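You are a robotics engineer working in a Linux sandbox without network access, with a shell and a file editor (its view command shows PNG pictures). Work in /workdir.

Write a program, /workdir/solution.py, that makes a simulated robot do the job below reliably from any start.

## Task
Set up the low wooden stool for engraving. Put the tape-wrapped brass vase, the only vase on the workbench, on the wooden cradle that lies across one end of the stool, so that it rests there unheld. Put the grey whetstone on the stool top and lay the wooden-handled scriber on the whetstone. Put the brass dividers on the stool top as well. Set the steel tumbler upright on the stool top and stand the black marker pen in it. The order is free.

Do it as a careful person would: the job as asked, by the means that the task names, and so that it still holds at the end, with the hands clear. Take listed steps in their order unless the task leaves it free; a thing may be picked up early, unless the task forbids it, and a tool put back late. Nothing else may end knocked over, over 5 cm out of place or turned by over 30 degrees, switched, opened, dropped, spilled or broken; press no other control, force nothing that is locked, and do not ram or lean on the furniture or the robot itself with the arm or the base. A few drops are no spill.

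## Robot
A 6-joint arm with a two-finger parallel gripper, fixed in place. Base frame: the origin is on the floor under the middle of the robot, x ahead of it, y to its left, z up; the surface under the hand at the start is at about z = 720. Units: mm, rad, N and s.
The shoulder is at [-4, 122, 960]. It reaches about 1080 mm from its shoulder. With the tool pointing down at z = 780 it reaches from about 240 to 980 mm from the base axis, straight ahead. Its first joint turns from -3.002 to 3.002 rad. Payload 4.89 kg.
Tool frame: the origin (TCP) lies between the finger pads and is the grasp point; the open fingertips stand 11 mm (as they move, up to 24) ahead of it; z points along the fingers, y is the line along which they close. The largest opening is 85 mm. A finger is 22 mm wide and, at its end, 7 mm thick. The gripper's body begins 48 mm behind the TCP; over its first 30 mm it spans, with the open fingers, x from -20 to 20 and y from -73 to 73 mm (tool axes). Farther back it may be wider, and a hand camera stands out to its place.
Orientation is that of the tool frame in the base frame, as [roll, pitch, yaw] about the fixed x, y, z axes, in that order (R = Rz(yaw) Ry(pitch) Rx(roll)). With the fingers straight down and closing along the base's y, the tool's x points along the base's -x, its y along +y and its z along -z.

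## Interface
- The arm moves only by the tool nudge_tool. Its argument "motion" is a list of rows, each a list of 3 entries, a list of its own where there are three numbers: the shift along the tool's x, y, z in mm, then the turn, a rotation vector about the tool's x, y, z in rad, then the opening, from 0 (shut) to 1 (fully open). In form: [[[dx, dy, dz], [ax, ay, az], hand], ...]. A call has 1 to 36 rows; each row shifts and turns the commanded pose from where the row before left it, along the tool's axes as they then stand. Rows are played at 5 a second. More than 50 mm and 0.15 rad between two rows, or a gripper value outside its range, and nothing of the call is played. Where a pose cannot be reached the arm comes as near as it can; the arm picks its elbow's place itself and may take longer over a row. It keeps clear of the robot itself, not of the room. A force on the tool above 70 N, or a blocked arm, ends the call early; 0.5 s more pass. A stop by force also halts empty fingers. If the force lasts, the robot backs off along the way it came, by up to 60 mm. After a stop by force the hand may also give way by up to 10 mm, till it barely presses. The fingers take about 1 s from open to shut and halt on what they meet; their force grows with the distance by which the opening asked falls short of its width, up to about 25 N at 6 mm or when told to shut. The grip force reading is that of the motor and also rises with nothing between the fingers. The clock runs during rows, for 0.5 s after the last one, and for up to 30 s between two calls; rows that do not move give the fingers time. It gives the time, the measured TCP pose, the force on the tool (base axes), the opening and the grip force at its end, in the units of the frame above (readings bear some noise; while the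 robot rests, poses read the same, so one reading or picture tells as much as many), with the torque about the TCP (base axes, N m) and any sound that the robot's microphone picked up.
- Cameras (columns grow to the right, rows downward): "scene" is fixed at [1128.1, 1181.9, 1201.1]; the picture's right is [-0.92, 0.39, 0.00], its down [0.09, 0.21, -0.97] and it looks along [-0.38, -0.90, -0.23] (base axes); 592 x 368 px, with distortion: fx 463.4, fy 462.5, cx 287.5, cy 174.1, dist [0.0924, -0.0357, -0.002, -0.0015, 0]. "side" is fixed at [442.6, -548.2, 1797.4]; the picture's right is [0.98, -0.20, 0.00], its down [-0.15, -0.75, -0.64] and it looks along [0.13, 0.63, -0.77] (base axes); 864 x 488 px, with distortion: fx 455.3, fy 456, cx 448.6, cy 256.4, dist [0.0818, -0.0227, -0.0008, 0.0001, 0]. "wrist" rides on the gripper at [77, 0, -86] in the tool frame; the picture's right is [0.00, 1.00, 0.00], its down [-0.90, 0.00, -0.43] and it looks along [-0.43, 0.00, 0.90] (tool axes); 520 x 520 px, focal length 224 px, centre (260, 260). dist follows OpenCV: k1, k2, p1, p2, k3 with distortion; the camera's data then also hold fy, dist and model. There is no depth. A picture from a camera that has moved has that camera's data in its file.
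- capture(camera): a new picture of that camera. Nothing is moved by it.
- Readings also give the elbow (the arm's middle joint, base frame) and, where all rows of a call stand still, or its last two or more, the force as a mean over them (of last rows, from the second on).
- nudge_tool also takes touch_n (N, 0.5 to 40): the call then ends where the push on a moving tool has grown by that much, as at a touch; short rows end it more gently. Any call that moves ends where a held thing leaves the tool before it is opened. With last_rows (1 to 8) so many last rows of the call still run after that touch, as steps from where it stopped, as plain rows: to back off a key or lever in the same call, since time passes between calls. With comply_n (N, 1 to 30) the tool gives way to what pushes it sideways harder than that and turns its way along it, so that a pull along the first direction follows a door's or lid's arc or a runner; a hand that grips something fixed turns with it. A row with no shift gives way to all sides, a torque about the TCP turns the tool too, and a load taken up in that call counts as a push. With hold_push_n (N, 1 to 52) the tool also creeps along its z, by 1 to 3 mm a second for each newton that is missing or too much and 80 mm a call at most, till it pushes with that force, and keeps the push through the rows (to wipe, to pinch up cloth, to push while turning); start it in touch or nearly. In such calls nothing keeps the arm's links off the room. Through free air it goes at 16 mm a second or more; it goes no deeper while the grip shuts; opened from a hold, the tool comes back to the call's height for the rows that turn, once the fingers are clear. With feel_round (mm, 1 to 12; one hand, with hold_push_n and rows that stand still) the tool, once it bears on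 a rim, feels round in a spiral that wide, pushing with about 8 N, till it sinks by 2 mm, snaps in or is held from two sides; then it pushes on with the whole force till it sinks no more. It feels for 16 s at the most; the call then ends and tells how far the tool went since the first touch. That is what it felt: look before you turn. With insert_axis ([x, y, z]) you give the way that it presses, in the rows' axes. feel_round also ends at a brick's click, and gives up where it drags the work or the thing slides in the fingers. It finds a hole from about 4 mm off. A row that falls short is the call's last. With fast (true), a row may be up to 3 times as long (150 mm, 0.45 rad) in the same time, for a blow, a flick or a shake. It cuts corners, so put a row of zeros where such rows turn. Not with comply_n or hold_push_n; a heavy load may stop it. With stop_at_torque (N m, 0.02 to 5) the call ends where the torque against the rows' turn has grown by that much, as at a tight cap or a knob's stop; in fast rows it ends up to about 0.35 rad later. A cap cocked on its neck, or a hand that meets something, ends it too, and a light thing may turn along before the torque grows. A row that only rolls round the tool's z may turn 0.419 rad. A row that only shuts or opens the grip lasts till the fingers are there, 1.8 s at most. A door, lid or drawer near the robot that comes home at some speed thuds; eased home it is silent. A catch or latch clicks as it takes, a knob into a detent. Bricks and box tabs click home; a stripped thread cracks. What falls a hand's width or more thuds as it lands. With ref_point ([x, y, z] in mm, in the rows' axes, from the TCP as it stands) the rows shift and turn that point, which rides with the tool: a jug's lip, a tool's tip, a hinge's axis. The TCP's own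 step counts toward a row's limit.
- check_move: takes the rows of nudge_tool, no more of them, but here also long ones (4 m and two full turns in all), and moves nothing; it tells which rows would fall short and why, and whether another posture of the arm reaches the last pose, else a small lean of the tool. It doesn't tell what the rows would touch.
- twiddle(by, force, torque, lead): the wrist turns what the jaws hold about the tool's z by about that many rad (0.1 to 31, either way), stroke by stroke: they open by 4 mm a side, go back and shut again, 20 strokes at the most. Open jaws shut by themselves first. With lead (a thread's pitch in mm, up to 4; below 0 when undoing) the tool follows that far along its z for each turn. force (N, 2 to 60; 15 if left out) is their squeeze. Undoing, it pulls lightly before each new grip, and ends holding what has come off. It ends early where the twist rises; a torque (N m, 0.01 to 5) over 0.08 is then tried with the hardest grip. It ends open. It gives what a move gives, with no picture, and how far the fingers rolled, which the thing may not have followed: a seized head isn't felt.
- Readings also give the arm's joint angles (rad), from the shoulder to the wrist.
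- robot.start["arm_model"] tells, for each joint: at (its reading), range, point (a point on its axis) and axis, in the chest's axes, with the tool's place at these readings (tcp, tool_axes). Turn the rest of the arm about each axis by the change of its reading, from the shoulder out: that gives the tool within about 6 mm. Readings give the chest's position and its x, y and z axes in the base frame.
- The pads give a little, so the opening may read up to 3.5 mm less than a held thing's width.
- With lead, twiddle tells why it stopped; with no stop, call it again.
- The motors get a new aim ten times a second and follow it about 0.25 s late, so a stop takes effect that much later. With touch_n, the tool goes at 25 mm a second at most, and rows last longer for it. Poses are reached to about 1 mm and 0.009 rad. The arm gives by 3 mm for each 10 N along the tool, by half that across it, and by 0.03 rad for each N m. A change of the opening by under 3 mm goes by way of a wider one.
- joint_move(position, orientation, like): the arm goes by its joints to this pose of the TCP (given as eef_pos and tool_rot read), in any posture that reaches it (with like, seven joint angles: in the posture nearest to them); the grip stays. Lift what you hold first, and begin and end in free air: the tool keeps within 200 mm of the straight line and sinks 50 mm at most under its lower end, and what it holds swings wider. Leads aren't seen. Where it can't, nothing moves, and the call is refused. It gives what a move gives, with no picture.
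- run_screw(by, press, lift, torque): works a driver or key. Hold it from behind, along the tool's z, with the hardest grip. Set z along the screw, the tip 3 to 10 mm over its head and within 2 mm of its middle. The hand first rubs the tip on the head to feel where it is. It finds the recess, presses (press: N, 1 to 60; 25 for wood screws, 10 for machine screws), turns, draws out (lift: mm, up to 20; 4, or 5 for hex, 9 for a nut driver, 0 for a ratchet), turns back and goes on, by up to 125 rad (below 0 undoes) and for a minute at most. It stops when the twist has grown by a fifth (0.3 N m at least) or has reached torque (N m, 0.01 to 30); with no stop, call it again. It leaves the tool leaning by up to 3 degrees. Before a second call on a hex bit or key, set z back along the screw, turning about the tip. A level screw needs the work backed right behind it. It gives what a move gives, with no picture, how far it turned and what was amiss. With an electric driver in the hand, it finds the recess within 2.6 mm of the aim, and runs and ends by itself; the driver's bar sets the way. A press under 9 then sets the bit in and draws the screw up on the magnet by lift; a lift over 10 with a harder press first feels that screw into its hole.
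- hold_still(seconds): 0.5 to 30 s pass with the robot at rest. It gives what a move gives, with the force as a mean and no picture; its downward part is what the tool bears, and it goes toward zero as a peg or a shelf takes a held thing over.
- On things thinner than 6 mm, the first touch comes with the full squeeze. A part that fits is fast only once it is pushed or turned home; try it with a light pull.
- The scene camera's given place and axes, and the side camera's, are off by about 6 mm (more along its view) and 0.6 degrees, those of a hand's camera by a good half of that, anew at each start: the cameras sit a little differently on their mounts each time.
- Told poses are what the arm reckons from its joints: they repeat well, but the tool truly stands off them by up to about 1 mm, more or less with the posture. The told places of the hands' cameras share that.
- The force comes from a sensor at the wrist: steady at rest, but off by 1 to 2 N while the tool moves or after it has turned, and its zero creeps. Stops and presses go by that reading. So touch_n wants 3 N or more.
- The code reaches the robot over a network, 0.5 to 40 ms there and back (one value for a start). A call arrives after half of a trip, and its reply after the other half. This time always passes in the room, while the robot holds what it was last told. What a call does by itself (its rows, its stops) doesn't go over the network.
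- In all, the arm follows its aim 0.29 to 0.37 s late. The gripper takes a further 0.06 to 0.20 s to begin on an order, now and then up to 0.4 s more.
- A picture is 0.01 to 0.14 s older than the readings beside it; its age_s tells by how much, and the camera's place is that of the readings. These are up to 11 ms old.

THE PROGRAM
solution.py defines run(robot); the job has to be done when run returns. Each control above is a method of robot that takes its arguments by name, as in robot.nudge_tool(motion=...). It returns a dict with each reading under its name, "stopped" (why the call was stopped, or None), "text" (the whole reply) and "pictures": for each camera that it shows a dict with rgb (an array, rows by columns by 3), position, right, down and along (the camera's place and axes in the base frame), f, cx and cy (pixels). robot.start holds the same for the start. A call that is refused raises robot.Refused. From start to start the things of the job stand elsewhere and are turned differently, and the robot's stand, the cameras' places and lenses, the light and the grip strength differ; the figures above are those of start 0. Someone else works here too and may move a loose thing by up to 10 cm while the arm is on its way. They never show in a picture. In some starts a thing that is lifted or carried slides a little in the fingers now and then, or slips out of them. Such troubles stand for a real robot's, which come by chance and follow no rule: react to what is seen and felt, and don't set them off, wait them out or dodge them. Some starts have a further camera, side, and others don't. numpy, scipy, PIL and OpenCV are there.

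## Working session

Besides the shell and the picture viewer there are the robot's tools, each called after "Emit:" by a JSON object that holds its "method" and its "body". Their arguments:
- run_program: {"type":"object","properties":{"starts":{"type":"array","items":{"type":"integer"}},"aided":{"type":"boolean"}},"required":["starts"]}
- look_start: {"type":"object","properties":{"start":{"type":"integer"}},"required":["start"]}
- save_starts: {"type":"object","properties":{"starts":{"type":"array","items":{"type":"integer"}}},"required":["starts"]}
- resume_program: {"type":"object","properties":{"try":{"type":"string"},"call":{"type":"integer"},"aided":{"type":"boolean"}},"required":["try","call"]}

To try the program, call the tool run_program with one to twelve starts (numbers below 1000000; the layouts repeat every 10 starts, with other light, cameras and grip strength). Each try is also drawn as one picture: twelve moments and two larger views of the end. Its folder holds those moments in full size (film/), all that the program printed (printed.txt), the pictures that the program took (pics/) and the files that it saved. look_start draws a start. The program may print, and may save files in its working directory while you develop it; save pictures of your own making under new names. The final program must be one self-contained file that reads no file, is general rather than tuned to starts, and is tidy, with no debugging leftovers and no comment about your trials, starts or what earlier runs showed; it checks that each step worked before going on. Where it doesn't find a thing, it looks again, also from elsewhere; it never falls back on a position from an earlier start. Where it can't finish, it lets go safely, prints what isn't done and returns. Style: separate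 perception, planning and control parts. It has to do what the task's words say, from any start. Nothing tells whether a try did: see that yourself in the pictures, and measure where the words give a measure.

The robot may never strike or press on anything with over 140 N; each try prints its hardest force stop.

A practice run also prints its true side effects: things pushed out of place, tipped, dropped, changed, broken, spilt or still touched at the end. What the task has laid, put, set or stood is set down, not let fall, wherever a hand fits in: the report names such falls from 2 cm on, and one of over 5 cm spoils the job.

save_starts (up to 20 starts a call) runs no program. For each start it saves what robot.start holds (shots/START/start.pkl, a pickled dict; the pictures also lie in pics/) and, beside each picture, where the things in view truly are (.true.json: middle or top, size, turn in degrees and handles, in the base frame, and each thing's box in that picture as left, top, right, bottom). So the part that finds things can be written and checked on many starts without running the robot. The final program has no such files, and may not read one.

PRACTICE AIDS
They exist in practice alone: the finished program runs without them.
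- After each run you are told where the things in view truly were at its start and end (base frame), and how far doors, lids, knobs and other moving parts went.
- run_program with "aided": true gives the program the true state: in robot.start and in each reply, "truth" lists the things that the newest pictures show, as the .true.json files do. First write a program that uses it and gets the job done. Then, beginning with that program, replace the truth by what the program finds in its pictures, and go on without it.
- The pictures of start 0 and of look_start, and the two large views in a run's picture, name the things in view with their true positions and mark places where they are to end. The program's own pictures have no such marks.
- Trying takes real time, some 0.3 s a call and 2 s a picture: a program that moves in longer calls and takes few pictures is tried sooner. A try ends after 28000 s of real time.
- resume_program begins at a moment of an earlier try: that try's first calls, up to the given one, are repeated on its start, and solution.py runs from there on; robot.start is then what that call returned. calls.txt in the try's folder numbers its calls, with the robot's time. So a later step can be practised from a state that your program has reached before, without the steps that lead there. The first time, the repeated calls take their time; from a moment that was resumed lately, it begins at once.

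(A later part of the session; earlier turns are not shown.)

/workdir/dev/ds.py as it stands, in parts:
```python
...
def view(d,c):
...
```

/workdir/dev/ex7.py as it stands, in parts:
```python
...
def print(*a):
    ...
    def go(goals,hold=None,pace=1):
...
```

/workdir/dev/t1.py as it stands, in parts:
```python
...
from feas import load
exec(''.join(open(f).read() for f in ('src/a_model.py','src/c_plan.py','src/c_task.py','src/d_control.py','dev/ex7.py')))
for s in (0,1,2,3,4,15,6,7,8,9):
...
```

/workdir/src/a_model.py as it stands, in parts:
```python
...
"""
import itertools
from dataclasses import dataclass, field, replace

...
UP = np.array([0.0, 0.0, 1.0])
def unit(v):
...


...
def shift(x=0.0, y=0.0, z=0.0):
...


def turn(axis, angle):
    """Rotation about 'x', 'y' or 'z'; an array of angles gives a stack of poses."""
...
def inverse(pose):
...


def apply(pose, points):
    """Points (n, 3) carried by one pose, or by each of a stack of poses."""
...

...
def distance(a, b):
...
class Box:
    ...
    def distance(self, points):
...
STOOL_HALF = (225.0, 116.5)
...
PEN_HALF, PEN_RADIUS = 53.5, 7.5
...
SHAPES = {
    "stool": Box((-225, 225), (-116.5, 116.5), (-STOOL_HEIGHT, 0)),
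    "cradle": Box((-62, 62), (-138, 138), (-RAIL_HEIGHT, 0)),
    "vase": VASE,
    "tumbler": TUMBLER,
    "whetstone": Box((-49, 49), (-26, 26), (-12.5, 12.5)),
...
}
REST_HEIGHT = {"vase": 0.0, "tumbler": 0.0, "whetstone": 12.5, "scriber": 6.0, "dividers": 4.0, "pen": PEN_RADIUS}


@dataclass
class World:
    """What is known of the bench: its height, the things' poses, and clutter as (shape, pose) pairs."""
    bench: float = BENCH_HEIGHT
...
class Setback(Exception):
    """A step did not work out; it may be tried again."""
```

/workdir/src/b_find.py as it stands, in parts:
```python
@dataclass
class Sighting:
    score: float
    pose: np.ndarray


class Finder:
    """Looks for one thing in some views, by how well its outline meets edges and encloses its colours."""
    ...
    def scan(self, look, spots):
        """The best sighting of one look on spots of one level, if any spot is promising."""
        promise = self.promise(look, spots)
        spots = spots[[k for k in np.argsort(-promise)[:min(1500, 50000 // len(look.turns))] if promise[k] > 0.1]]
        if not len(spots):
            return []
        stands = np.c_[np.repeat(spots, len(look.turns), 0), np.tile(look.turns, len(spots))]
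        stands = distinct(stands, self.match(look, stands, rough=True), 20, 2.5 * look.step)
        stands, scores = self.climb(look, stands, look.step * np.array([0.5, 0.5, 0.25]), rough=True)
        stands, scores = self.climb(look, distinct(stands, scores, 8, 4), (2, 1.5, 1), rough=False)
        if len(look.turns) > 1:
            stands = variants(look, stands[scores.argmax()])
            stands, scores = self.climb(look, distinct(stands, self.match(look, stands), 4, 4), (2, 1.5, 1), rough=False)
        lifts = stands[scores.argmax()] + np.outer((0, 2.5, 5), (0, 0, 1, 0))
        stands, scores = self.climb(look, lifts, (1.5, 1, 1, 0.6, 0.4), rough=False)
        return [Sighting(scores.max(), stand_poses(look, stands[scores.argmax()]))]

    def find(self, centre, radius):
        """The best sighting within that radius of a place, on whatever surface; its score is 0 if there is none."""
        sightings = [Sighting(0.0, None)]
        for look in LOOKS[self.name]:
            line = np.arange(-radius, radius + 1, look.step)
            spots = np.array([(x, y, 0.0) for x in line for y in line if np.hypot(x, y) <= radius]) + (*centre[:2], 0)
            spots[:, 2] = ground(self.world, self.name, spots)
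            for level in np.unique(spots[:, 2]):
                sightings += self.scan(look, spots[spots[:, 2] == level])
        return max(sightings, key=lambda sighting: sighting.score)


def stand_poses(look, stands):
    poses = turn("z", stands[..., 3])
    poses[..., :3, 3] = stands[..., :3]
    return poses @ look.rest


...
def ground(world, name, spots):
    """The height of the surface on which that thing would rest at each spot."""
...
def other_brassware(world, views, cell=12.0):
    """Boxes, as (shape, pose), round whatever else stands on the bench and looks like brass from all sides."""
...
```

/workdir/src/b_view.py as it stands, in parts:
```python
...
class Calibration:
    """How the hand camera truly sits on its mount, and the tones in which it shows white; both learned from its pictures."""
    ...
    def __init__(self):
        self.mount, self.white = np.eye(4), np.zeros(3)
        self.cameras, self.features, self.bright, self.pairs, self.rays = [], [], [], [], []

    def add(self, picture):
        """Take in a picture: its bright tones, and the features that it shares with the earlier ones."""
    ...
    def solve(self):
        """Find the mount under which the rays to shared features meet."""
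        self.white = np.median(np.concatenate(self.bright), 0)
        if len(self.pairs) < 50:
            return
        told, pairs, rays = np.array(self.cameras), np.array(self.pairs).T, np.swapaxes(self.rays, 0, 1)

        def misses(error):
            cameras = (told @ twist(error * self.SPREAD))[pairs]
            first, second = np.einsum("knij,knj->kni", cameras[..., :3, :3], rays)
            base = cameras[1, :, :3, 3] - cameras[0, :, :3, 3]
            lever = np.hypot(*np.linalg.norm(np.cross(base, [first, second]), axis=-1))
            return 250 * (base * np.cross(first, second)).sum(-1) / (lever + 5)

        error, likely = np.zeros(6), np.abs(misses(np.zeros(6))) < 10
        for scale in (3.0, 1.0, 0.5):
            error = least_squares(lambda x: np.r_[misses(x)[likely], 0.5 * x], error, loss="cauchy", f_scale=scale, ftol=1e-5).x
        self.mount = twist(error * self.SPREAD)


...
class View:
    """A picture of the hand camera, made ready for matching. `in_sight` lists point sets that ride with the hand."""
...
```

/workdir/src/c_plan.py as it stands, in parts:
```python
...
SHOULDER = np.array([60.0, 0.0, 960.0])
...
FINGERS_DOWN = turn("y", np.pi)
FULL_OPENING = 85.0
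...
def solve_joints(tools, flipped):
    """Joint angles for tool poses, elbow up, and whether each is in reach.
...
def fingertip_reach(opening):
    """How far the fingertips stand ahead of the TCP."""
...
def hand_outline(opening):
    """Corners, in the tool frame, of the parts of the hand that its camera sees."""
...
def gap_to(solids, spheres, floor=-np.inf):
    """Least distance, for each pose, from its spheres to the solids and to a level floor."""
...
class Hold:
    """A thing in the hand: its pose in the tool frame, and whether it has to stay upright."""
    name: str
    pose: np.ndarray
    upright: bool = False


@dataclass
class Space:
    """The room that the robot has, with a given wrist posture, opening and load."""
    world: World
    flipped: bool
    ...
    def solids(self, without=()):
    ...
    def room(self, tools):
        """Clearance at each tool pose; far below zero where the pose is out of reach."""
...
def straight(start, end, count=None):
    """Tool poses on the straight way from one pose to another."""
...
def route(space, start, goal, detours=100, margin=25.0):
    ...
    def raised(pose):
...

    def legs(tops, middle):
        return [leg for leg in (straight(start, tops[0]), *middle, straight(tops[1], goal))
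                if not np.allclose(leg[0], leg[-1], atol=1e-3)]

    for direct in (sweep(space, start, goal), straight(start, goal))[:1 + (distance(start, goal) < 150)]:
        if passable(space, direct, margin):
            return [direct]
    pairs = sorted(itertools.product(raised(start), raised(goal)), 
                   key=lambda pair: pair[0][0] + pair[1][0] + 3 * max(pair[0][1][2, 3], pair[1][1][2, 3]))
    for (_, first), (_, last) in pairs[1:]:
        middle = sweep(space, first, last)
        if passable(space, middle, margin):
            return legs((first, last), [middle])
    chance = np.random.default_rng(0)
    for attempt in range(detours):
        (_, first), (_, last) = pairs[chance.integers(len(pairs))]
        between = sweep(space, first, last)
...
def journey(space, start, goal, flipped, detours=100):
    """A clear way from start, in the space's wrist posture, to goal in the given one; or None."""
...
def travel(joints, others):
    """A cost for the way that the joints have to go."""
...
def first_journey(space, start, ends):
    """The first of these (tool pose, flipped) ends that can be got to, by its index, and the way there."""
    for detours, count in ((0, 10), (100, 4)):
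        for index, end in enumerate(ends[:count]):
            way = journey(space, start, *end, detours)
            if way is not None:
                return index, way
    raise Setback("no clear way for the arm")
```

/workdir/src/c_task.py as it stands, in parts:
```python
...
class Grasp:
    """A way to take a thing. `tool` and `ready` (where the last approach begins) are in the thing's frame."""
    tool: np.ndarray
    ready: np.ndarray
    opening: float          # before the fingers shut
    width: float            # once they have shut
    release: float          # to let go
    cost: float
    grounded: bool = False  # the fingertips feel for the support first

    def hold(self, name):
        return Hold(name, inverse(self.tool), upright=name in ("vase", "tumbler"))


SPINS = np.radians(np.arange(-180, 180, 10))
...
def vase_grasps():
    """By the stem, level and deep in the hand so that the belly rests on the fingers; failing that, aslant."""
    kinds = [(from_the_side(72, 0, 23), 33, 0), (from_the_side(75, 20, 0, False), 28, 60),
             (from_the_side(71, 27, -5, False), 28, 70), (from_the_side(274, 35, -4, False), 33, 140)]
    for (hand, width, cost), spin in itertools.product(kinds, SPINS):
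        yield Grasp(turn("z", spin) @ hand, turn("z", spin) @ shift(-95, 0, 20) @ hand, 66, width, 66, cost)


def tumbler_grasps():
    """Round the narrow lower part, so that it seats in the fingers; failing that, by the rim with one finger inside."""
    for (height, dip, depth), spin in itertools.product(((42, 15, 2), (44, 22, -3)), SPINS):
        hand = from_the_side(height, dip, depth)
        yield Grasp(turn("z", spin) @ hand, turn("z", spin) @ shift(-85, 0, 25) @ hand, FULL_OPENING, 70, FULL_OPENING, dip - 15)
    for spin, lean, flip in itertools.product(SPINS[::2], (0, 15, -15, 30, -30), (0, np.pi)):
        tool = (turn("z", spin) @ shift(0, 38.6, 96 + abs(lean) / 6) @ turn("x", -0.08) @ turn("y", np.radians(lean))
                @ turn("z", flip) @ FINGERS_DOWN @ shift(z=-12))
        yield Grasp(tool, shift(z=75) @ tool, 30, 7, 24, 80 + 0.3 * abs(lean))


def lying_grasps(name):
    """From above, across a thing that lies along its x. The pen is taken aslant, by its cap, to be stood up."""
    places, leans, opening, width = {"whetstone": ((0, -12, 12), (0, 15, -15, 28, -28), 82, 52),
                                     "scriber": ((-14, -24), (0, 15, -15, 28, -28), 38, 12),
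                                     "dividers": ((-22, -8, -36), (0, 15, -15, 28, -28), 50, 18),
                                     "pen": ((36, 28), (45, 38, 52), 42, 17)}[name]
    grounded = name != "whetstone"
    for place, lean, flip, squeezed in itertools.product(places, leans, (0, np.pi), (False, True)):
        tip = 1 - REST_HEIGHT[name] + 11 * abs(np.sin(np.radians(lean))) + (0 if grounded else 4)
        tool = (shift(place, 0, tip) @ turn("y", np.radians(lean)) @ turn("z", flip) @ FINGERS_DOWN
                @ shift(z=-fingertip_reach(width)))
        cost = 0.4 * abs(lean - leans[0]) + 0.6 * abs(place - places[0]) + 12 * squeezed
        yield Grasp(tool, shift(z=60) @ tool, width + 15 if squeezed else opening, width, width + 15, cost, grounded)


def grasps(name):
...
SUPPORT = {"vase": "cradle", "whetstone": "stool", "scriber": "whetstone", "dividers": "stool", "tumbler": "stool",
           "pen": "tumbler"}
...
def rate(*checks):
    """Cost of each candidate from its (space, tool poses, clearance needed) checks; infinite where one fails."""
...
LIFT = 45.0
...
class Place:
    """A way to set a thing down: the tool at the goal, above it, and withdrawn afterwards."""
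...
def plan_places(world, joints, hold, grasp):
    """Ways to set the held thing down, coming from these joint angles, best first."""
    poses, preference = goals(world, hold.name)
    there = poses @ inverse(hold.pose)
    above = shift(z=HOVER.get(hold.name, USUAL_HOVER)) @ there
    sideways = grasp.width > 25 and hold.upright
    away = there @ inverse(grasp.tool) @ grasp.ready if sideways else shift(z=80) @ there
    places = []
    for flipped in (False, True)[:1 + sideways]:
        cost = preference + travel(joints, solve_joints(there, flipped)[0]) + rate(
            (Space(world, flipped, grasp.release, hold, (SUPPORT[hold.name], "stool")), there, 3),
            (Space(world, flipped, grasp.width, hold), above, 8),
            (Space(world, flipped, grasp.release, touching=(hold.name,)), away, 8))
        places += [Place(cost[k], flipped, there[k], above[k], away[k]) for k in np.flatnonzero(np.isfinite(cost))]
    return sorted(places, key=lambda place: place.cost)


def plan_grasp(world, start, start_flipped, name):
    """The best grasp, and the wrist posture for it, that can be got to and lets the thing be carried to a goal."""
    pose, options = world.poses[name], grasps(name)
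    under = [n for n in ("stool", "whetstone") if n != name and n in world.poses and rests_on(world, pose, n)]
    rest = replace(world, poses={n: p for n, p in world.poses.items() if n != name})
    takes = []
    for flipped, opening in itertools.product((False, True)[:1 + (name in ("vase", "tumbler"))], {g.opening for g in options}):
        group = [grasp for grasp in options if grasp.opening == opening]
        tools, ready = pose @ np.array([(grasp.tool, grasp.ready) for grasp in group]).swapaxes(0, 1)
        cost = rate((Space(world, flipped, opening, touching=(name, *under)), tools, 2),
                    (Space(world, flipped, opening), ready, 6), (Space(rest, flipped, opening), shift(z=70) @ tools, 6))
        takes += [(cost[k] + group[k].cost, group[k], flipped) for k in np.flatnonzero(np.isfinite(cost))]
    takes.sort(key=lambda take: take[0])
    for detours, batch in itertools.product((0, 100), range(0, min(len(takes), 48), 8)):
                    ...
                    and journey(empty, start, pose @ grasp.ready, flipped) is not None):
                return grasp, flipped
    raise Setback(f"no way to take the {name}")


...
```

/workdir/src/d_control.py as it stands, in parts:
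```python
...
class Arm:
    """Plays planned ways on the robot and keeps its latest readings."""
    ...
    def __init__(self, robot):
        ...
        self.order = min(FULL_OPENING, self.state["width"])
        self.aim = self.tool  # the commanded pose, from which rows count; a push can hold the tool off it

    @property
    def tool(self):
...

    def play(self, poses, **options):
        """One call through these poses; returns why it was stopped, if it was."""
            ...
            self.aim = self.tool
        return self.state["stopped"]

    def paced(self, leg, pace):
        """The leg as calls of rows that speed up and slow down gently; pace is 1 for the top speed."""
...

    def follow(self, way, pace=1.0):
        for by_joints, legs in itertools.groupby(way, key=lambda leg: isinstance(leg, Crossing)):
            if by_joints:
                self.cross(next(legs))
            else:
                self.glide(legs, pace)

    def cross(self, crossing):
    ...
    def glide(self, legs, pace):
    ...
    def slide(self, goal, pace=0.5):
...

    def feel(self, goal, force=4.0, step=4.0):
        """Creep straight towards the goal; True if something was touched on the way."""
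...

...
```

```bash
cd /workdir && python - <<'E'
def edit(path,*pairs):
    s=open(path).read()
    for a,b in pairs:
        assert s.count(a)==1,(path,a,s.count(a))
        s=s.replace(a,b)
    open(path,'w').write(s)
edit('src/a_model.py',
('''"dividers": 4.0, "pen": PEN_RADIUS}
''','''"dividers": 4.0, "pen": PEN_RADIUS}


def middle(name, pose):
    return pose[:3, 3] + pose[:3, 2] * {"vase": 136.0, "tumbler": 61.0}.get(name, 0.0)
'''))
edit('src/b_view.py',
('''        self.cameras, self.features, self.bright, self.pairs, self.rays = [], [], [], [], []
''','''        self.cameras, self.features, self.bright, self.pairs, self.rays = [], [], [], [], []
        self.solved = 0
'''),
('''        self.white = np.median(np.concatenate(self.bright), 0)
''','''        if self.solved == len(self.bright):
            return
        self.solved, self.white = len(self.bright), np.median(np.concatenate(self.bright), 0)
'''))
s=open('src/b_find.py').read()
a=s.index('    def find(');b=s.index('def stand_poses')
s=s[:a]+'''    def spots(self, look, centre, radius):
        """A grid of places round the centre, each on the surface that is there."""
        line = look.step * np.arange(-(radius // look.step), radius // look.step + 1)
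        spots = np.array([(x, y, 0.0) for x in line for y in line if np.hypot(x, y) <= radius]) + (*centre[:2], 0)
        spots[:, 2] = ground(self.world, self.name, spots)
        return spots

    def find(self, centre, radius, ruled_out=()):
        """The best sighting within that radius of a place, however the thing rests and on whatever surface."""
        sightings = [Sighting()]
        for look in LOOKS[self.name]:
            spots = self.spots(look, centre, radius)
            for place in ruled_out:
                spots = spots[np.hypot(*(spots - place)[:, :2].T) > 70]
            sightings += [self.scan(look, spots[spots[:, 2] == level]) for level in np.unique(spots[:, 2])]
        return max(sightings, key=lambda sighting: sighting.score)

    def track(self):
        """The thing's pose if it shows where it is believed to be, or clearly shows shifted along its surface; else None."""
        believed = self.world.poses[self.name]
        look = max(LOOKS[self.name], key=lambda look: look.rest[2, :3] @ believed[2, :3])
        spot = (believed @ inverse(look.rest))[:3, 3]
        level = ground(self.world, self.name, spot[None])[0]
        near, far = (self.scan(look, spots[spots[:, 2] == level]) for spots in (self.spots(look, spot, r) for r in (12, 140)))
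        if far.score > max(CONVINCING[self.name], near.score + 0.08):
            return far.pose
        return near.pose if near.score > 0.85 * CONVINCING[self.name] else None


def aligned(name, pose, direction):
    """Of the poses in which a thing looks the same, the one whose x is nearest to that direction."""
    if name in ("stool", "cradle", "whetstone") and pose[:3, 0] @ direction < 0:
        return shift(*pose[:3, 3]) @ turn("z", np.pi) @ shift(*-pose[:3, 3]) @ pose
    return pose


'''+s[b:]
open('src/b_find.py','w').write(s)
edit('src/b_find.py',
('''@dataclass
class Sighting:
    score: float
    pose: np.ndarray
''','''CONVINCING = {"stool": 0.35, "cradle": 0.33, "vase": 0.27, "tumbler": 0.3, "whetstone": 0.42, "scriber": 0.42,
              "dividers": 0.28, "pen": 0.36}  # scores from which a sighting is believed


@dataclass
class Sighting:
    score: float = 0.0
    pose: np.ndarray = None
'''),
('''of one level, if any spot is promising."""
        promise = self.promise(look, spots)''','''of one level."""
        promise = self.promise(look, spots) if len(spots) else np.zeros(0)'''),
('''            return []
''','''            return Sighting()
'''),
('''return [Sighting(scores.max(), stand_poses(look, stands[scores.argmax()]))]''','''return Sighting(scores.max(), stand_poses(look, stands[scores.argmax()]))'''))

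edit('src/c_plan.py',
('''    upright: bool = False

''','''    upright: bool = False


def hold_of(name, pose, tool):
    return Hold(name, inverse(tool) @ pose, upright=name in ("vase", "tumbler") and pose[2, 2] > 0.9)

'''),
('raised(goal)), \n','raised(goal)),\n'))
edit('src/c_task.py',
('''    grounded: bool = False  # the fingertips feel for the support first

    def hold(self, name):
        return Hold(name, inverse(self.tool), upright=name in ("vase", "tumbler"))
''','''    sideways: bool = False  # the hand comes from the side of the standing thing, and leaves that way
    grounded: bool = False  # the fingertips feel for the support first
'''),
('@ hand, 66, width, 66, cost)','@ hand, 66, width, 66, cost, sideways=True)'),
('''        yield Grasp(turn("z", spin) @ hand, turn("z", spin) @ shift(-85, 0, 25) @ hand, FULL_OPENING, 70, FULL_OPENING, dip - 15)''',
'''        yield Grasp(turn("z", spin) @ hand, turn("z", spin) @ shift(-85, 0, 25) @ hand, FULL_OPENING, 70, FULL_OPENING, dip - 15,
                    sideways=True)'''),
('width + 15, cost, grounded)','width + 15, cost, grounded=grounded)'),
('''    sideways = grasp.width > 25 and hold.upright
    away = there @ inverse(grasp.tool) @ grasp.ready if sideways else''','''    away = there @ inverse(grasp.tool) @ grasp.ready if grasp.sideways else'''),
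('[:1 + sideways]','[:1 + grasp.sideways]'))
s=open('src/c_task.py').read()
a=s.index('def plan_grasp(')
s=s[:a]+'''def rated_grasps(world, name, failed):
    """(Cost, grasp, flipped) for the grasps that have room, best first; those like the failed tool poses come late."""
    pose = world.poses[name]
    options = [grasp for grasp in grasps(name) if abs((pose @ grasp.tool)[2, 1]) < 0.3]
    under = [n for n in ("stool", "cradle", "whetstone") if n != name and n in world.poses and lies_over(world, name, n)]
    rest = replace(world, poses={n: p for n, p in world.poses.items() if n != name})
    takes = []
    for flipped, opening in itertools.product((False, True)[:1 + (name in ("vase", "tumbler"))], {g.opening for g in options}):
        group = [grasp for grasp in options if grasp.opening == opening]
        tools, ready = pose @ np.array([(grasp.tool, grasp.ready) for grasp in group]).swapaxes(0, 1)
        cost = rate((Space(world, flipped, opening, touching=(name, *under)), tools, 2),
                    (Space(world, flipped, opening), ready, 6), (Space(rest, flipped, opening), shift(z=70) @ tools, 6))
        cost += 80 * np.abs(tools[:, 2, 1])
        for tool in failed:
            cost += 50 * ((tools[:, :3, 2] @ tool[:3, 2] > 0.9) & (np.linalg.norm(tools[:, :3, 3] - tool[:3, 3], axis=1) < 30))
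        takes += [(cost[k] + group[k].cost, group[k], flipped) for k in np.flatnonzero(np.isfinite(cost))]
    return sorted(takes, key=lambda take: take[0])


def plan_grasp(world, start, start_flipped, name, failed=()):
    """The best grasp, and the wrist posture for it, that can be got to and lets the thing be carried to a goal."""
    pose, takes = world.poses[name], rated_grasps(world, name, failed)
    for detours, batch in itertools.product((0, 100), range(0, min(len(takes), 48), 8)):
        plans = []
        for cost, grasp, flipped in takes[batch:batch + 8]:
            hold = hold_of(name, pose, pose @ grasp.tool)
            places = plan_places(world, solve_joints(pose @ grasp.tool, flipped)[0], hold, grasp)
            plans += [(cost + place.cost, grasp, flipped, hold, place) for place in places[:1]]
        for _, grasp, flipped, hold, place in sorted(plans, key=lambda plan: plan[0])[:2 if detours else 8]:
            laden, empty = Space(world, flipped, grasp.width, hold), Space(world, start_flipped, grasp.opening)
            if (journey(laden, shift(z=LIFT) @ pose @ grasp.tool, place.above, place.flipped, detours) is not None
                    and journey(empty, start, pose @ grasp.ready, flipped) is not None):
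                return grasp, flipped
    raise Setback(f"no way to take the {name}")


def lies_over(world, name, support):
    """Whether a thing is on or just over the top of a box-shaped one."""
    local, top = apply(inverse(world.poses[support]), world.poses[name][None, :3, 3])[0], SHAPES[support].high
    return bool((np.abs(local[:2]) < top[:2]).all() and -4 < local[2] - top[2] < 70)


def in_place(world, name):
    """Whether a thing rests as the job asks, well inside the edges of its support."""
    support = SUPPORT[name]
    if name not in world.poses or support not in world.poses:
        return False
    local = inverse(world.poses[support]) @ world.poses[name]
    if name == "scriber":
        off, leeway = apply(local, np.array([[-15.0, 0, 0]]))[0, :2], (36, 17)
    elif name == "vase":
        off, leeway = local[:2, 3], (14, 60)
    else:
        off, leeway = apply(local, SHAPES[name].hull())[:, :2], STOOL_HALF
    resting = local[2, 2] > 0.95 and abs(local[2, 3] - SHAPES[support].high[2] - REST_HEIGHT[name]) < 9
    return bool(resting and (np.abs(off) < leeway).all())


def plan_survey(space, number):
    """Tool poses that show the reachable bench from well above: a near ring and, on the way back, a far one.

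    Each further survey looks from other places.
    """
    rings = ((540, 1150, -10, (88, 62)), (420, 1150, 0, (35, 5, -25, -55)), (720, 1220, 10, (-35, -10, 15, 40, 65)))
    aside, yaw = np.radians(((0, 0), (12, 25), (-12, -25))[number % 3])
    poses = []
    for radius, height, lean, azimuths in rings:
        for azimuth in np.radians(azimuths) + aside:
            pose = (shift(*SHOULDER[:2], height) @ turn("z", azimuth) @ shift(radius) @ turn("z", yaw)
                    @ turn("y", -np.radians(lean)) @ FINGERS_DOWN)
            options = np.array([pose, shift(z=90) @ pose])
            poses += list(options[replace(space, flipped=False).room(options) > 30][:1])
    return poses


CAMERA_ON_TOOL = shift(77, 0, -86) @ turn("y", -0.443) @ turn("z", np.pi / 2)


def plan_views(space, joints, target, reach, without, earlier):
    """(Tool pose, flipped) pairs that show a point from about that far off with nothing in between, best first.

    They look from other directions than the earlier camera places.
    """
    options = np.array(list(itertools.product(SPINS[::2], np.radians((0, 15, 30, 45)), (1.0, 1.25))))
    cameras = shift(*target) @ turn("z", options[:, 0]) @ turn("y", -options[:, 1]) @ FINGERS_DOWN @ turn("z", np.pi / 2)
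    cameras[:, :3, 3] -= reach * options[:, 2:] * cameras[:, :3, 2]
    tools = cameras @ turn("x", -0.25) @ inverse(CAMERA_ON_TOOL)
    sightlines = np.linspace(target + 25 * UP, cameras[:, :3, 3], 16, axis=1)
    hidden = gap_to(space.solids(without), np.concatenate([sightlines, np.full((len(tools), 16, 1), 12)], -1)) < 0
    preference = 14 * options[:, 1] + 30 * (options[:, 2] - 1) + 100 * hidden
    for place in earlier:
        preference += 60 * (cameras[:, :3, 2] @ unit(target - place) > np.cos(0.45))
    views = []
    for flipped in (False, True):
        cost = preference + rate((replace(space, flipped=flipped), tools, 20)) + travel(joints, solve_joints(tools, flipped)[0])
        views += [(cost[k] + 25 * flipped, tools[k], flipped) for k in np.flatnonzero(np.isfinite(cost))]
    return [view[1:] for view in sorted(views, key=lambda view: view[0])]


def plan_retreat(space, tool):
    """The pose a short way up or back that gives the hand the most room."""
    options = np.array([shift(z=rise) @ tool @ shift(z=-back) for rise, back in ((0, 0), (60, 0), (0, 60), (40, 40), (20, 80))])
    return options[np.minimum(space.room(options), 40).argmax()]


'''
open('src/c_task.py','w').write(s)

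edit('src/d_control.py',
('''        self.aim = self.tool  # the commanded pose, from which rows count; a push can hold the tool off it
''','''        self.aim = self.tool  # the commanded pose, from which rows count; a push can hold the tool off it
        self.hold = None
'''),
('''    def play(self, poses, **options):''','''    def space(self, world):
        return Space(world, self.flipped, self.width if self.hold else self.order, self.hold)

    def picture(self):
        """A picture of the hand camera, and the corners of whatever rides in its sight."""
        self.state = self.robot.capture(camera="wrist")
        parts = hand_outline(self.width) + ([apply(self.hold.pose, SHAPES[self.hold.name].hull())] if self.hold else [])
        return self.state["pictures"]["wrist"], [apply(self.tool, part) for part in parts]

    def play(self, poses, **options):'''),
('''        return self.state["stopped"]

''','''        self.check_hold()
        return self.state["stopped"]

    def check_hold(self):
        if self.hold and (self.width < 1.5 or "left the tool" in (self.state["stopped"] or "")):
            self.hold = None
            raise Slip("it slipped out of the fingers")

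'''),
('''    def follow(self, way, pace=1.0):
        for by_joints, legs in itertools.groupby(way, key=lambda leg: isinstance(leg, Crossing)):
            if by_joints:
                self.cross(next(legs))
            else:
                self.glide(legs, pace)
''','''    def go(self, world, ends):
        """Go to the first of these (tool pose, flipped) ends to which there is a clear way; returns its index."""
        index, way = first_journey(self.space(world), self.aim, ends)
        for by_joints, legs in itertools.groupby(way, key=lambda leg: isinstance(leg, Crossing)):
            if by_joints:
                self.cross(next(legs))
            else:
                self.glide(legs, 0.6 if self.hold else 1.0)
        return index
'''),
('''        self.aim = self.tool
        if self.state["stopped"] or np.abs''','''        self.aim = self.tool
        self.check_hold()
        if self.state["stopped"] or np.abs'''))
s=open('src/d_control.py').read()
a=s.index('    def feel(')
s=s[:a]+'''    def feel(self, goal, force, step, expected=0.0):
        """Creep straight towards the goal; True if something stops the tool.

        A touch counts at once within the expected distance from the goal; farther off it has to come twice.
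        """
        for _ in range(4):
            before = self.tool
            count = int(np.clip(np.ceil(distance(self.aim, goal) / step), 1, self.MAX_ROWS))
            if not self.play(straight(self.aim, goal, count + 1)[1:], touch_n=force):
                return False
            if distance(self.tool, goal) < expected or distance(self.tool, before) < 3:
                break
        return True

    def grip(self, opening):
        self.order = float(opening)
        self.play([self.aim] * 3)
        return self.width

    def let_go(self, opening):
        self.hold = None
        self.grip(opening)


'''
open('src/d_control.py','w').write(s)
edit('src/a_model.py',('''it may be tried again."""
''','''it may be tried again."""


class Slip(Setback):
    """The held thing has left the fingers."""
'''))
E
cat > src/e_job.py <<'E'
# ======================================================================================
# The job
# ======================================================================================

class Lookout:
    """Takes the hand camera round and keeps the world up to date."""
    SEARCH_RADIUS = 1050.0
    VIEW_REACH = {"stool": 400.0, "cradle": 300.0, "vase": 330.0}
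    USUAL_REACH = 240.0

    def __init__(self, arm, world):
        self.arm, self.world = arm, world
        self.calibration = Calibration()
        self.surveys = 0

    def views(self, shots):
        if not self.arm.hold:
            for picture, _ in shots:
                self.calibration.add(picture)
            self.calibration.solve()
        return [View(picture, self.calibration, in_sight) for picture, in_sight in shots]

    def survey(self):
        """Views of the whole bench."""
        shots = []
        for pose in plan_survey(self.arm.space(self.world), self.surveys):
            with contextlib.suppress(NoWay):
                self.arm.go(self.world, [(pose, False)])
                shots.append(self.arm.picture())
        self.surveys += 1
        if not shots:
            raise NoWay("no way to look over the bench")
        return self.views(shots)

    def look_at(self, place, reach, name, earlier):
        """Two views of a place, from other directions than the earlier camera places, to which theirs are added."""
        shots = []
        for _ in range(2):
            self.arm.go(self.world, plan_views(self.arm.space(self.world), self.arm.joints, place, reach, (name,), earlier))
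            shots.append(self.arm.picture())
            earlier.append(np.array(shots[-1][0]["position"]))
        return self.views(shots)

    def note(self, name, pose):
        self.world.poses[name] = aligned(name, pose, self.world.poses.get(name, pose)[:3, 0])

    def get_bearings(self):
        """Find the stool with its cradle, and whatever else shows from above."""
        poses = self.world.poses
        for _ in range(3):
            views = self.survey()
            for name in LOOKS:
                if name not in poses and (name == "stool" or "stool" in poses):
                    region = (poses["stool"][:3, 3], 230) if name == "cradle" else (SHOULDER, self.SEARCH_RADIUS)
                    sighting = Finder(self.world, name, views).find(*region)
                    if sighting.score > 0.8 * CONVINCING[name]:
                        self.note(name, sighting.pose)
            if "cradle" in poses:
                poses["stool"] = aligned("stool", poses["stool"], (poses["cradle"] - poses["stool"])[:3, 3])
                self.world.clutter = other_brassware(self.world, views)
                return
        raise Setback("the stool with its cradle was not found")

    def examine(self, name, place, wide=False):
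        """Look for a thing about a place, from two sides; True once two close views agree on it."""
        earlier = []
        for _ in range(3):
            reach = self.VIEW_REACH.get(name, self.USUAL_REACH) + 110 * wide
            views = self.look_at(place, reach, name, earlier)
            sighting = Finder(self.world, name, views).find(place, 0.7 * reach + 80 * wide)
            agreed = sighting.score > CONVINCING[name]
            if not agreed:  # it may have been moved between the two pictures
                sighting = Finder(self.world, name, views[1:]).find(place, 0.7 * reach)
                if sighting.score < CONVINCING[name]:
                    return False
            self.note(name, sighting.pose)
            place, before = middle(name, sighting.pose), place
            if agreed and not wide and np.linalg.norm(place - before) < 70:
                return True
            wide = False
        return False

    def locate(self, name, wide=False):
        """Bring a thing's pose up to date; if it is not about its last place, search the bench for it."""
        if name in self.world.poses and self.examine(name, middle(name, self.world.poses[name]), wide):
            return
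        views, ruled_out = self.survey(), []
        for _ in range(3):
            sighting = Finder(self.world, name, views).find(SHOULDER, self.SEARCH_RADIUS, ruled_out)
            if sighting.score < 0.6 * CONVINCING[name]:
                break
            ruled_out.append(middle(name, sighting.pose))
            with contextlib.suppress(NoWay):
                if self.examine(name, ruled_out[-1]):
                    return
        raise Setback(f"the {name} was not found")

    def recheck(self, names, views=None):
        """Compare these things with the views, or with a picture from here; returns those that moved and those not seen."""
        views, moved, unseen = views or self.views([self.arm.picture()]), [], []
        for name in names:
            believed, pose = self.world.poses[name], Finder(self.world, name, views).track()
            if pose is None:
                unseen.append(name)
            elif displacement(name, believed, aligned(name, pose, believed[:3, 0])) > (13 if name == "vase" else 7):
                self.note(name, pose)
                moved.append(name)
        return moved, unseen


class Job:
    TRIES = 5

    def __init__(self, robot):
        self.world, self.arm = World(), Arm(robot)
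        self.lookout = Lookout(self.arm, self.world)
        self.tries = dict.fromkeys(SUPPORT, 0)
        self.done = set()
        self.fallen = set()        # things that may have bounced or rolled from their believed place
        self.failed_grasps = []    # tool poses at which the hand met something or missed

    def run(self):
        self.lookout.get_bearings()
        while self.due():
            while self.due():
                self.attempt(self.due()[0])
            self.inspect()

    def due(self):
        """The things that are still to be placed and whose supports are ready."""
        return [name for name, support in SUPPORT.items() if name not in self.done and self.tries[name] < self.TRIES
                and (support in self.done or support not in SUPPORT)]

    def attempt(self, name):
        self.tries[name] += 1
        try:
            if name == "vase":
                self.lookout.locate("cradle")
            if not self.check(name):
                self.move(name)
                if name != "pen" and not self.check(name):
                    raise Setback("it did not stay in its place")
        except Setback as setback:
            print(f"{name}: {setback}")
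            self.back_off()

    def check(self, name):
        """Look at a thing and record whether it is in its place."""
        self.undo(name)
        self.lookout.locate(name, wide=name in self.fallen)
        self.fallen.discard(name)
        if name != "pen" and in_place(self.world, name):
            self.done.add(name)
        return name in self.done

    def undo(self, name):
        self.done.discard(name)

    def inspect(self):
        """Look the stool over once more; what is no longer in its place becomes due again."""
        names = [name for name in SUPPORT if name in self.done and name != "pen"]
        try:
            views = self.lookout.look_at(apply(self.world.poses["stool"], np.array([[0.0, 0, 60]]))[0], 340, "stool", [])
            moved, unseen = self.lookout.recheck(names, views)
            for name in moved + unseen:
                self.check(name)
        except Setback as setback:
            print(f"last look: {setback}")
            self.back_off()
        self.done -= {name for name, support in SUPPORT.items() if support in SUPPORT and support not in self.done}

    def move(self, name):
        grasp = self.approach(name)
        origin = self.take(name, grasp)
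        try:
            self.arm.slide(origin.above, 0.3)
            self.deliver(name, grasp)
        except Slip:
            self.note_fall(name)
            raise
        except Setback:
            if self.arm.hold:
                self.put_back(name, grasp, origin)
            raise

    def approach(self, name):
        """Bring the open hand before the thing, following it if it has been moved; returns the grasp."""
        missed = False
        for _ in range(4):
            grasp, flipped = plan_grasp(self.world, self.arm.aim, self.arm.flipped, name, self.failed_grasps)
            pose, self.arm.order = self.world.poses[name], grasp.opening
            self.arm.go(self.world, [(pose @ grasp.ready, flipped)])
            moved, unseen = self.lookout.recheck([name])
            if not moved and (missed or not unseen):
                return grasp
            if unseen:
                self.lookout.locate(name)
                missed = displacement(name, pose, self.world.poses[name]) < 7
        raise Setback("it does not stay in one place")

    def take(self, name, grasp):
        """Go in and grip; returns the place from which the thing is taken."""
        arm, pose = self.arm, self.world.poses[name]
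        goal, ready = pose @ grasp.tool, arm.aim
        if grasp.grounded:
            arm.slide(shift(z=18) @ goal)
            arm.feel(shift(z=-14) @ goal, 4, 2, expected=14)
            ahead = fingertip_reach(grasp.width) - fingertip_reach(grasp.opening)
            arm.slide(shift(z=1) @ arm.tool @ shift(z=-ahead))
        else:
            arm.feel(goal, 4, 5, expected=3)
        if distance(arm.tool, goal) > 14:
            trouble = "the hand met something on its way in"
        elif abs(arm.grip(0) - grasp.width) > 4 + 0.22 * grasp.width:
            trouble = "the fingers did not close on it properly"
        else:
            arm.hold = hold_of(name, pose, arm.tool)
            return Place(0, arm.flipped, arm.aim, shift(z=LIFT) @ arm.aim, ready)
        self.failed_grasps.append(goal)
        arm.grip(grasp.opening)
        arm.slide(ready)
        raise Setback(trouble)

    def deliver(self, name, grasp):
        """Carry the held thing over its goal, see that all is there as believed, and set it down."""
        arm, world, support = self.arm, self.world, SUPPORT[name]
        for _ in range(4):
            places = plan_places(world, arm.joints, arm.hold, grasp)
            place = places[arm.go(world, [(place.above, place.flipped) for place in places])]
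            near = [n for n in SUPPORT if n != name and n in world.poses and name != "vase" and lies_over(world, n, "stool")]
            moved, unseen = self.lookout.recheck(near) if near else ([], [])
            if support in unseen and not self.check(support):
                raise Setback(f"the {support} is no longer in its place")
            if moved or support in unseen:
                continue
            if self.lower(place):
                self.release(name, grasp, place)
                if name == "pen":  # it was felt to reach the tumbler's floor, and is out of sight from here on
                    del world.poses[name]
                    self.done.add(name)
                return
            arm.slide(place.above, 0.3)
        raise Setback("its support was not felt where it should be")

    def lower(self, place):
        """Feel down from above a place; True if the held thing lands at about the planned height."""
        touched = self.arm.feel(shift(z=25) @ place.there, 4, 5) or self.arm.feel(shift(z=-12) @ place.there, 3, 2, expected=17)
        return touched and distance(self.arm.tool, place.there) < (28 if self.arm.hold.name == "vase" else 16)

    def release(self, name, grasp, place):
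        self.world.poses[name] = place.there @ self.arm.hold.pose
        self.arm.let_go(grasp.release)
        self.arm.slide(place.away @ inverse(place.there) @ self.arm.aim)
        self.arm.order = FULL_OPENING

    def put_back(self, name, grasp, origin):
        """Set the held thing down where it came from or, with no way there, on whatever is beneath it."""
        arm = self.arm
        try:
            try:
                arm.go(self.world, [(origin.above, origin.flipped)])
                self.lower(origin)
                self.release(name, grasp, origin)
            except NoWay:
                arm.feel(shift(z=self.world.bench - arm.aim[2, 3]) @ arm.aim, 4, 15)
        except Setback as setback:
            print(f"{name}, on its way back: {setback}")
        if arm.hold or arm.order == 0:
            self.note_fall(name)
            arm.let_go(grasp.release)

    def note_fall(self, name):
        """Believe the thing to be on the surface under the hand."""
        x, y, _ = self.arm.tool[:3, 3]
        self.world.poses[name] = shift(x, y, ground(self.world, name, np.array([[x, y, 0.0]]))[0] + REST_HEIGHT[name])
        self.fallen.add(name)

    def back_off(self):
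        """After a setback: get the empty hand into the open."""
        with contextlib.suppress(Setback):
            self.arm.order = max(self.arm.order, 40)
            self.arm.feel(plan_retreat(self.arm.space(self.world), self.arm.aim), 10, 5)
        self.arm.order = FULL_OPENING


def run(robot):
    job = Job(robot)
    try:
        job.run()
    except Setback as setback:
        print(setback)
    undone = [f"the {name} is not {'in' if name == 'pen' else 'on'} the {support}" for name, support in SUPPORT.items()
              if name not in job.done]
    print("Not done: " + "; ".join(undone) if undone else "The stool is set up.")
E
python - <<'E'
def edit(path,*pairs):
    s=open(path).read()
    for a,b in pairs:
        assert s.count(a)==1,(path,a,s.count(a))
        s=s.replace(a,b)
    open(path,'w').write(s)
edit('/workdir/src/a_model.py',('import itertools\n','import contextlib\nimport itertools\n'),
('''class Slip(Setback):''','''class NoWay(Setback):
    """No clear way was found, so nothing has moved."""


class Slip(Setback):'''),
('''"tumbler": 61.0}.get(name, 0.0)
''','''"tumbler": 61.0}.get(name, 0.0)


def displacement(name, first, second):
    """How far a thing's outline moves from one pose to the other, on average."""
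    hull = SHAPES[name].hull()
    return float(np.linalg.norm(apply(first, hull) - apply(second, hull), axis=1).mean())
'''))
edit('/workdir/src/c_plan.py',('raise Setback("no clear way for the arm")','raise NoWay("no clear way for the arm")'))
edit('/workdir/src/c_task.py',('raise Setback(f"no way to take the {name}")','raise NoWay(f"no way to take the {name}")'))
edit('/workdir/src/e_job.py',('        self.undo(name)\n','        self.done.discard(name)\n'),('''    def undo(self, name):
        self.done.discard(name)

''',''))
E
```

```text
(no output)
```

```bash
cd /workdir && cat > dev/ed.py <<'E'
def edit(path,*pairs):
    s=open(path).read()
    for a,b in pairs:
        assert s.count(a)==1,(path,a,s.count(a))
        s=s.replace(a,b)
    open(path,'w').write(s)
def between(path,start,end,new):
    s=open(path).read();a=s.index(start);b=s.index(end,a) if end else len(s)
    open(path,'w').write(s[:a]+new+s[b:])
E
python - <<'E'
exec(open('dev/ed.py').read())
edit('src/e_job.py',
('''        if name != "pen" and in_place(self.world, name):
''','''        if name == "tumbler" and self.world.poses[name][2, 2] < 0.9:
            self.done.discard("pen")
        if name != "pen" and in_place(self.world, name):
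'''),
('''            for name in moved + unseen:
                self.check(name)
''','''            for name in names:
                if name in moved + unseen or not in_place(self.world, name):
                    self.check(name)
'''),
('''        self.done -= {name for name, support in SUPPORT.items() if support in SUPPORT and support not in self.done}
''',''),
('''                self.release(name, grasp, place)
                if name == "pen":  # it was felt to reach the tumbler's floor, and is out of sight from here on
                    del world.poses[name]
                    self.done.add(name)
                return
''','''                if name == "pen":  # it has been felt to reach the tumbler's floor
                    self.done.add(name)
                return self.release(name, grasp, place)
'''),
('''            near = [n for n in SUPPORT if n != name and n in world.poses and name != "vase" and lies_over(world, n, "stool")]
''','''            near = [n for n in SUPPORT if name != "vase" and n not in (name, "vase", "pen") and n in world.poses
                    and lies_over(world, n, "stool")]
'''))
E
cat > dev/log.py <<'E'


# ---------------- development log (not part of the final program) ----------------
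import builtins, pickle, time, traceback
np.set_printoptions(precision=1,suppress=True,linewidth=220)
OUT=open('out.txt','w');LOG=[];TRUTH={};T0=time.time();CTX=['']
def note(*a): builtins.print(*a,file=OUT,flush=True)
def print(*a): builtins.print(*a);note('>>>',*a)
KEYS={'vase':'brass vase','tumbler':'tumbler','stool':'stool top','cradle':'vase cradle','whetstone':'whetstone','scriber':'scriber','dividers':'brass dividers','pen':'marker pen'}
def take_truth(things):
    for t in things or ():
        for n,k in KEYS.items():
            if k in t['name']:
                c=np.array(t.get('centre',t.get('top')),float);y=np.radians(t.get('yaw',0))
                if n=='stool': c=(shift(*c)@turn('z',y-np.pi/2)@shift(66))[:3,3]
                if n=='cradle': c=(shift(*c)@turn('z',y-np.pi/2)@shift(-21,-2,19))[:3,3]
                if n in TRUTH and np.linalg.norm(TRUTH[n][0]-c)>6 and n not in CTX[0]: note('      !! truth moved',n,TRUTH[n][0],c,'tilt',t.get('tilt'))
                TRUTH[n]=(c,t.get('yaw'),t.get('tilt'))
def vs(n,P):
    if P is None: return 'None'
    m=middle(n,P);s=f'{m} up {P[2,2]:.1f}'
    if n in TRUTH:
        d=m-TRUTH[n][0];s+=f' err {d} tilt {TRUTH[n][2]}'+(' BAD' if np.linalg.norm(d)>9 and n!='pen' or np.linalg.norm(d)>18 else '')
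    return s
def wrapm(cls,name,after):
    f=getattr(cls,name)
    def g(self,*a,**k):
        t=time.time()
        try: r=f(self,*a,**k)
        except Setback as e:
            if name in('go','play'): note(f'    {name} raised',e,self.tool[:3,3],'w',self.width)
            raise
        after(self,r,time.time()-t,*a,**k);return r
    setattr(cls,name,g)
def _pic(self,r,t):
    take_truth(self.state.get('truth'))
    LOG.append(dict(r[0],cam='wrist',tag=f'{len(LOG)}',tool=self.tool,truth=self.state.get('truth'),width=self.width,in_sight=r[1]))
    if self.hold and self.hold.name in TRUTH: note('    in hand off',middle(self.hold.name,self.tool@self.hold.pose)-TRUTH[self.hold.name][0],'tilt',TRUTH[self.hold.name][2],'w',self.width)
wrapm(Arm,'picture',_pic)
SC=[]
wrapm(Finder,'scan',lambda s,r,t,*a:SC.append(r.score))
wrapm(Finder,'find',lambda s,r,t,c,rad,*a:note(f'    find {s.name} pic{len(LOG)-1} n{len(s.views)} r{rad:.0f} score {r.score:.2f}',vs(s.name,r.pose),f'{t:.0f}s'))
wrapm(Finder,'track',lambda s,r,t:note(f'    track {s.name} pic{len(LOG)-1} n{len(s.views)} near {SC[-2]:.2f} far {SC[-1]:.2f}',vs(s.name,r)))
wrapm(Arm,'feel',lambda s,r,t,g,*a,**k:note('    feel',r,'off',s.tool[:3,3]-g[:3,3],'F',s.state['wrist_force'],'w',s.width))
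wrapm(Arm,'grip',lambda s,r,t,o:note('    grip',o,'->',r,'at',s.tool[:3,3]))
wrapm(Arm,'go',lambda s,r,t,w,e:note('    go',r,s.tool[:3,3],'z',s.tool[:3,2],'flip' if s.flipped else '',f"t{s.state['t']:.0f} {t:.0f}s") if s.hold or t>8 or r else None)
wrapm(Arm,'play',lambda s,r,t,p,**k:note('    STOP',r,s.tool[:3,3]) if r and 'touch_n' not in k else None)
wrapm(Job,'approach',lambda s,r,t,n:note('    grasp cost',r.cost,'open',r.opening,'z',s.arm.tool[:3,2],'q',s.arm.joints,f'{t:.0f}s'))
_attempt=Job.attempt
def attempt(self,name):
    CTX[0]='';note(f"== {name} try {self.tries[name]+1} t{self.arm.state['t']:.0f} real {time.time()-T0:.0f}");_attempt(self,name)
Job.attempt=attempt
_take=Job.take
def take(self,name,g): CTX[0]=name;return _take(self,name,g)
Job.take=take
_init=Job.__init__
def init(self,robot): _init(self,robot);JOB.append(self)
JOB=[];Job.__init__=init
_run=run
def run(robot):
    take_truth(robot.start.get('truth'))
    try: _run(robot)
    except Exception: print(traceback.format_exc()[-900:])
    c=JOB[0].lookout.calibration;note('end real',round(time.time()-T0),'t',JOB[0].arm.state['t'],{n:middle(n,p) for n,p in JOB[0].world.poses.items()})
    for d in LOG: d['rgb']=cv2.imencode('.png',d['rgb'])[1]
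    pickle.dump((LOG,c.mount,c.white,JOB[0].world.poses),open('log2.pkl','wb'))
E
cat > dev/build.sh <<'E'
cd /workdir; cat src/a_model.py src/b_view.py src/b_look.py src/b_find.py src/c_plan.py src/c_task.py src/d_control.py src/e_job.py > final.py
cp final.py solution.py; [ "$1" = log ] && cat dev/log.py >> solution.py; python -c "import ast;ast.parse(open('/workdir/solution.py').read())"; wc -l solution.py
E
bash dev/build.sh log; python -m pyflakes final.py 2>&1 | head; df -h /workdir | tail -1; du -sh runs
```

```text
1670 solution.py
python3.13: No module named pyflakes
/dev/vda        252G  2.7G   79G   4% /
1.2G	runs
```

Emit:
{"method": "run_program", "body": {"starts": [20], "aided": true}}

```text
start 20: the program crashed; ended at 5 s after 2 calls; force stops 0; side effects: none; picture: runs/017_start20/film.png
truly, at the start (base frame, mm): tape-wrapped brass vase middle [374.0, -169.0, 856.0], turned -136.0 degrees; wooden vase cradle middle [999.0, 158.0, 994.0], turned 90.0 degrees; whetstone middle [404.0, 274.0, 732.0], turned 59.0 degrees; stool top top [760.0, 146.0, 975.0], turned 90.0 degrees; engraving scriber middle [853.0, 212.0, 980.0], turned -170.0 degrees; brass dividers middle [401.0, 105.0, 724.0], turned -16.0 degrees; steel tumbler middle [772.0, 630.0, 781.0], turned -57.0 degrees; marker pen middle [419.0, 423.0, 728.0], turned -180.0 degrees
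truly, at the end (base frame, mm): tape-wrapped brass vase middle [374.0, -169.0, 856.0], turned -136.0 degrees; wooden vase cradle middle [999.0, 158.0, 994.0], turned 90.0 degrees; whetstone middle [404.0, 274.0, 732.0], turned 59.0 degrees; stool top top [760.0, 146.0, 975.0], turned 90.0 degrees; engraving scriber middle [853.0, 212.0, 980.0], turned -170.0 degrees; brass dividers middle [401.0, 105.0, 724.0], turned -16.0 degrees; steel tumbler middle [772.0, 630.0, 781.0], turned -57.0 degrees; marker pen middle [419.0, 423.0, 728.0], turned -180.0 degrees
Traceback (most recent call last):
  File "solution.py", line 1666, in run
    try: _run(robot)
         ~~~~^^^^^^^
  File "solution.py", line 1599, in run
    job.run()
    ~~~~~~~^^
  File "solution.py", line 1435, in run
    self.lookout.get_bearings()
    ~~~~~~~~~~~~~~~~~~~~~~~~~^^
  File "solution.py", line 1363, in get_bearings
    views = self.survey()
  File "solution.py", line 1341, in survey
    shots.append(self.arm.picture())
                 ~~~~~~~~~~~~~~~~^^
  File "solution.py", line 1633, in g
    try: r=f(self,*a,**k)
           ~^^^^^^^^^^^^^
  File "solution.py", line 1212, in picture
    parts = hand_outline(self.width) + ([apply(self.hold.pose, SHAPES[self.hold.name].hull())] if self.hold else [])
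                         ^^^^^^^^^^
  File "solution.py", line 1196, in width
    return self.state["width"]
           ~~~~~~~~~~^^^^^^^^^
KeyError: 'width'

Traceback (most recent call last):
  File "solution.py", line 1668, in run
    c=JOB[0].lookout.calibration;note('end real',round(time.time()-T0),'t',JOB[0].arm.state['t'],{n:middle(n,p) for n,p in JOB[0].world.poses.items()})
                                                                           ~~~~~~~~~~~~~~~~^^^^^
KeyError: 't'
```

```bash
cd /workdir && python - <<'E'
exec(open('dev/ed.py').read())
edit('src/d_control.py',('''        self.state = self.robot.capture(camera="wrist")
''',''),('return self.state["pictures"]["wrist"], [','return self.robot.capture(camera="wrist")["pictures"]["wrist"], ['))
edit('dev/log.py',("    take_truth(self.state.get('truth'))\n",""),("truth=self.state.get('truth')","truth=LAST[0]"),
("    take_truth(robot.start.get('truth'))\n","""    take_truth(robot.start.get('truth'))
    class Spy:
        def __getattr__(s,k): return getattr(real,k)
        def capture(s,**k):
            r=real.capture(**k);LAST[0]=r.get('truth');take_truth(LAST[0]);return r
    real=robot;robot=Spy()
"""),("CTX=['']","CTX=[''];LAST=[None]"))
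E
bash dev/build.sh log
```

```text
1673 solution.py
```

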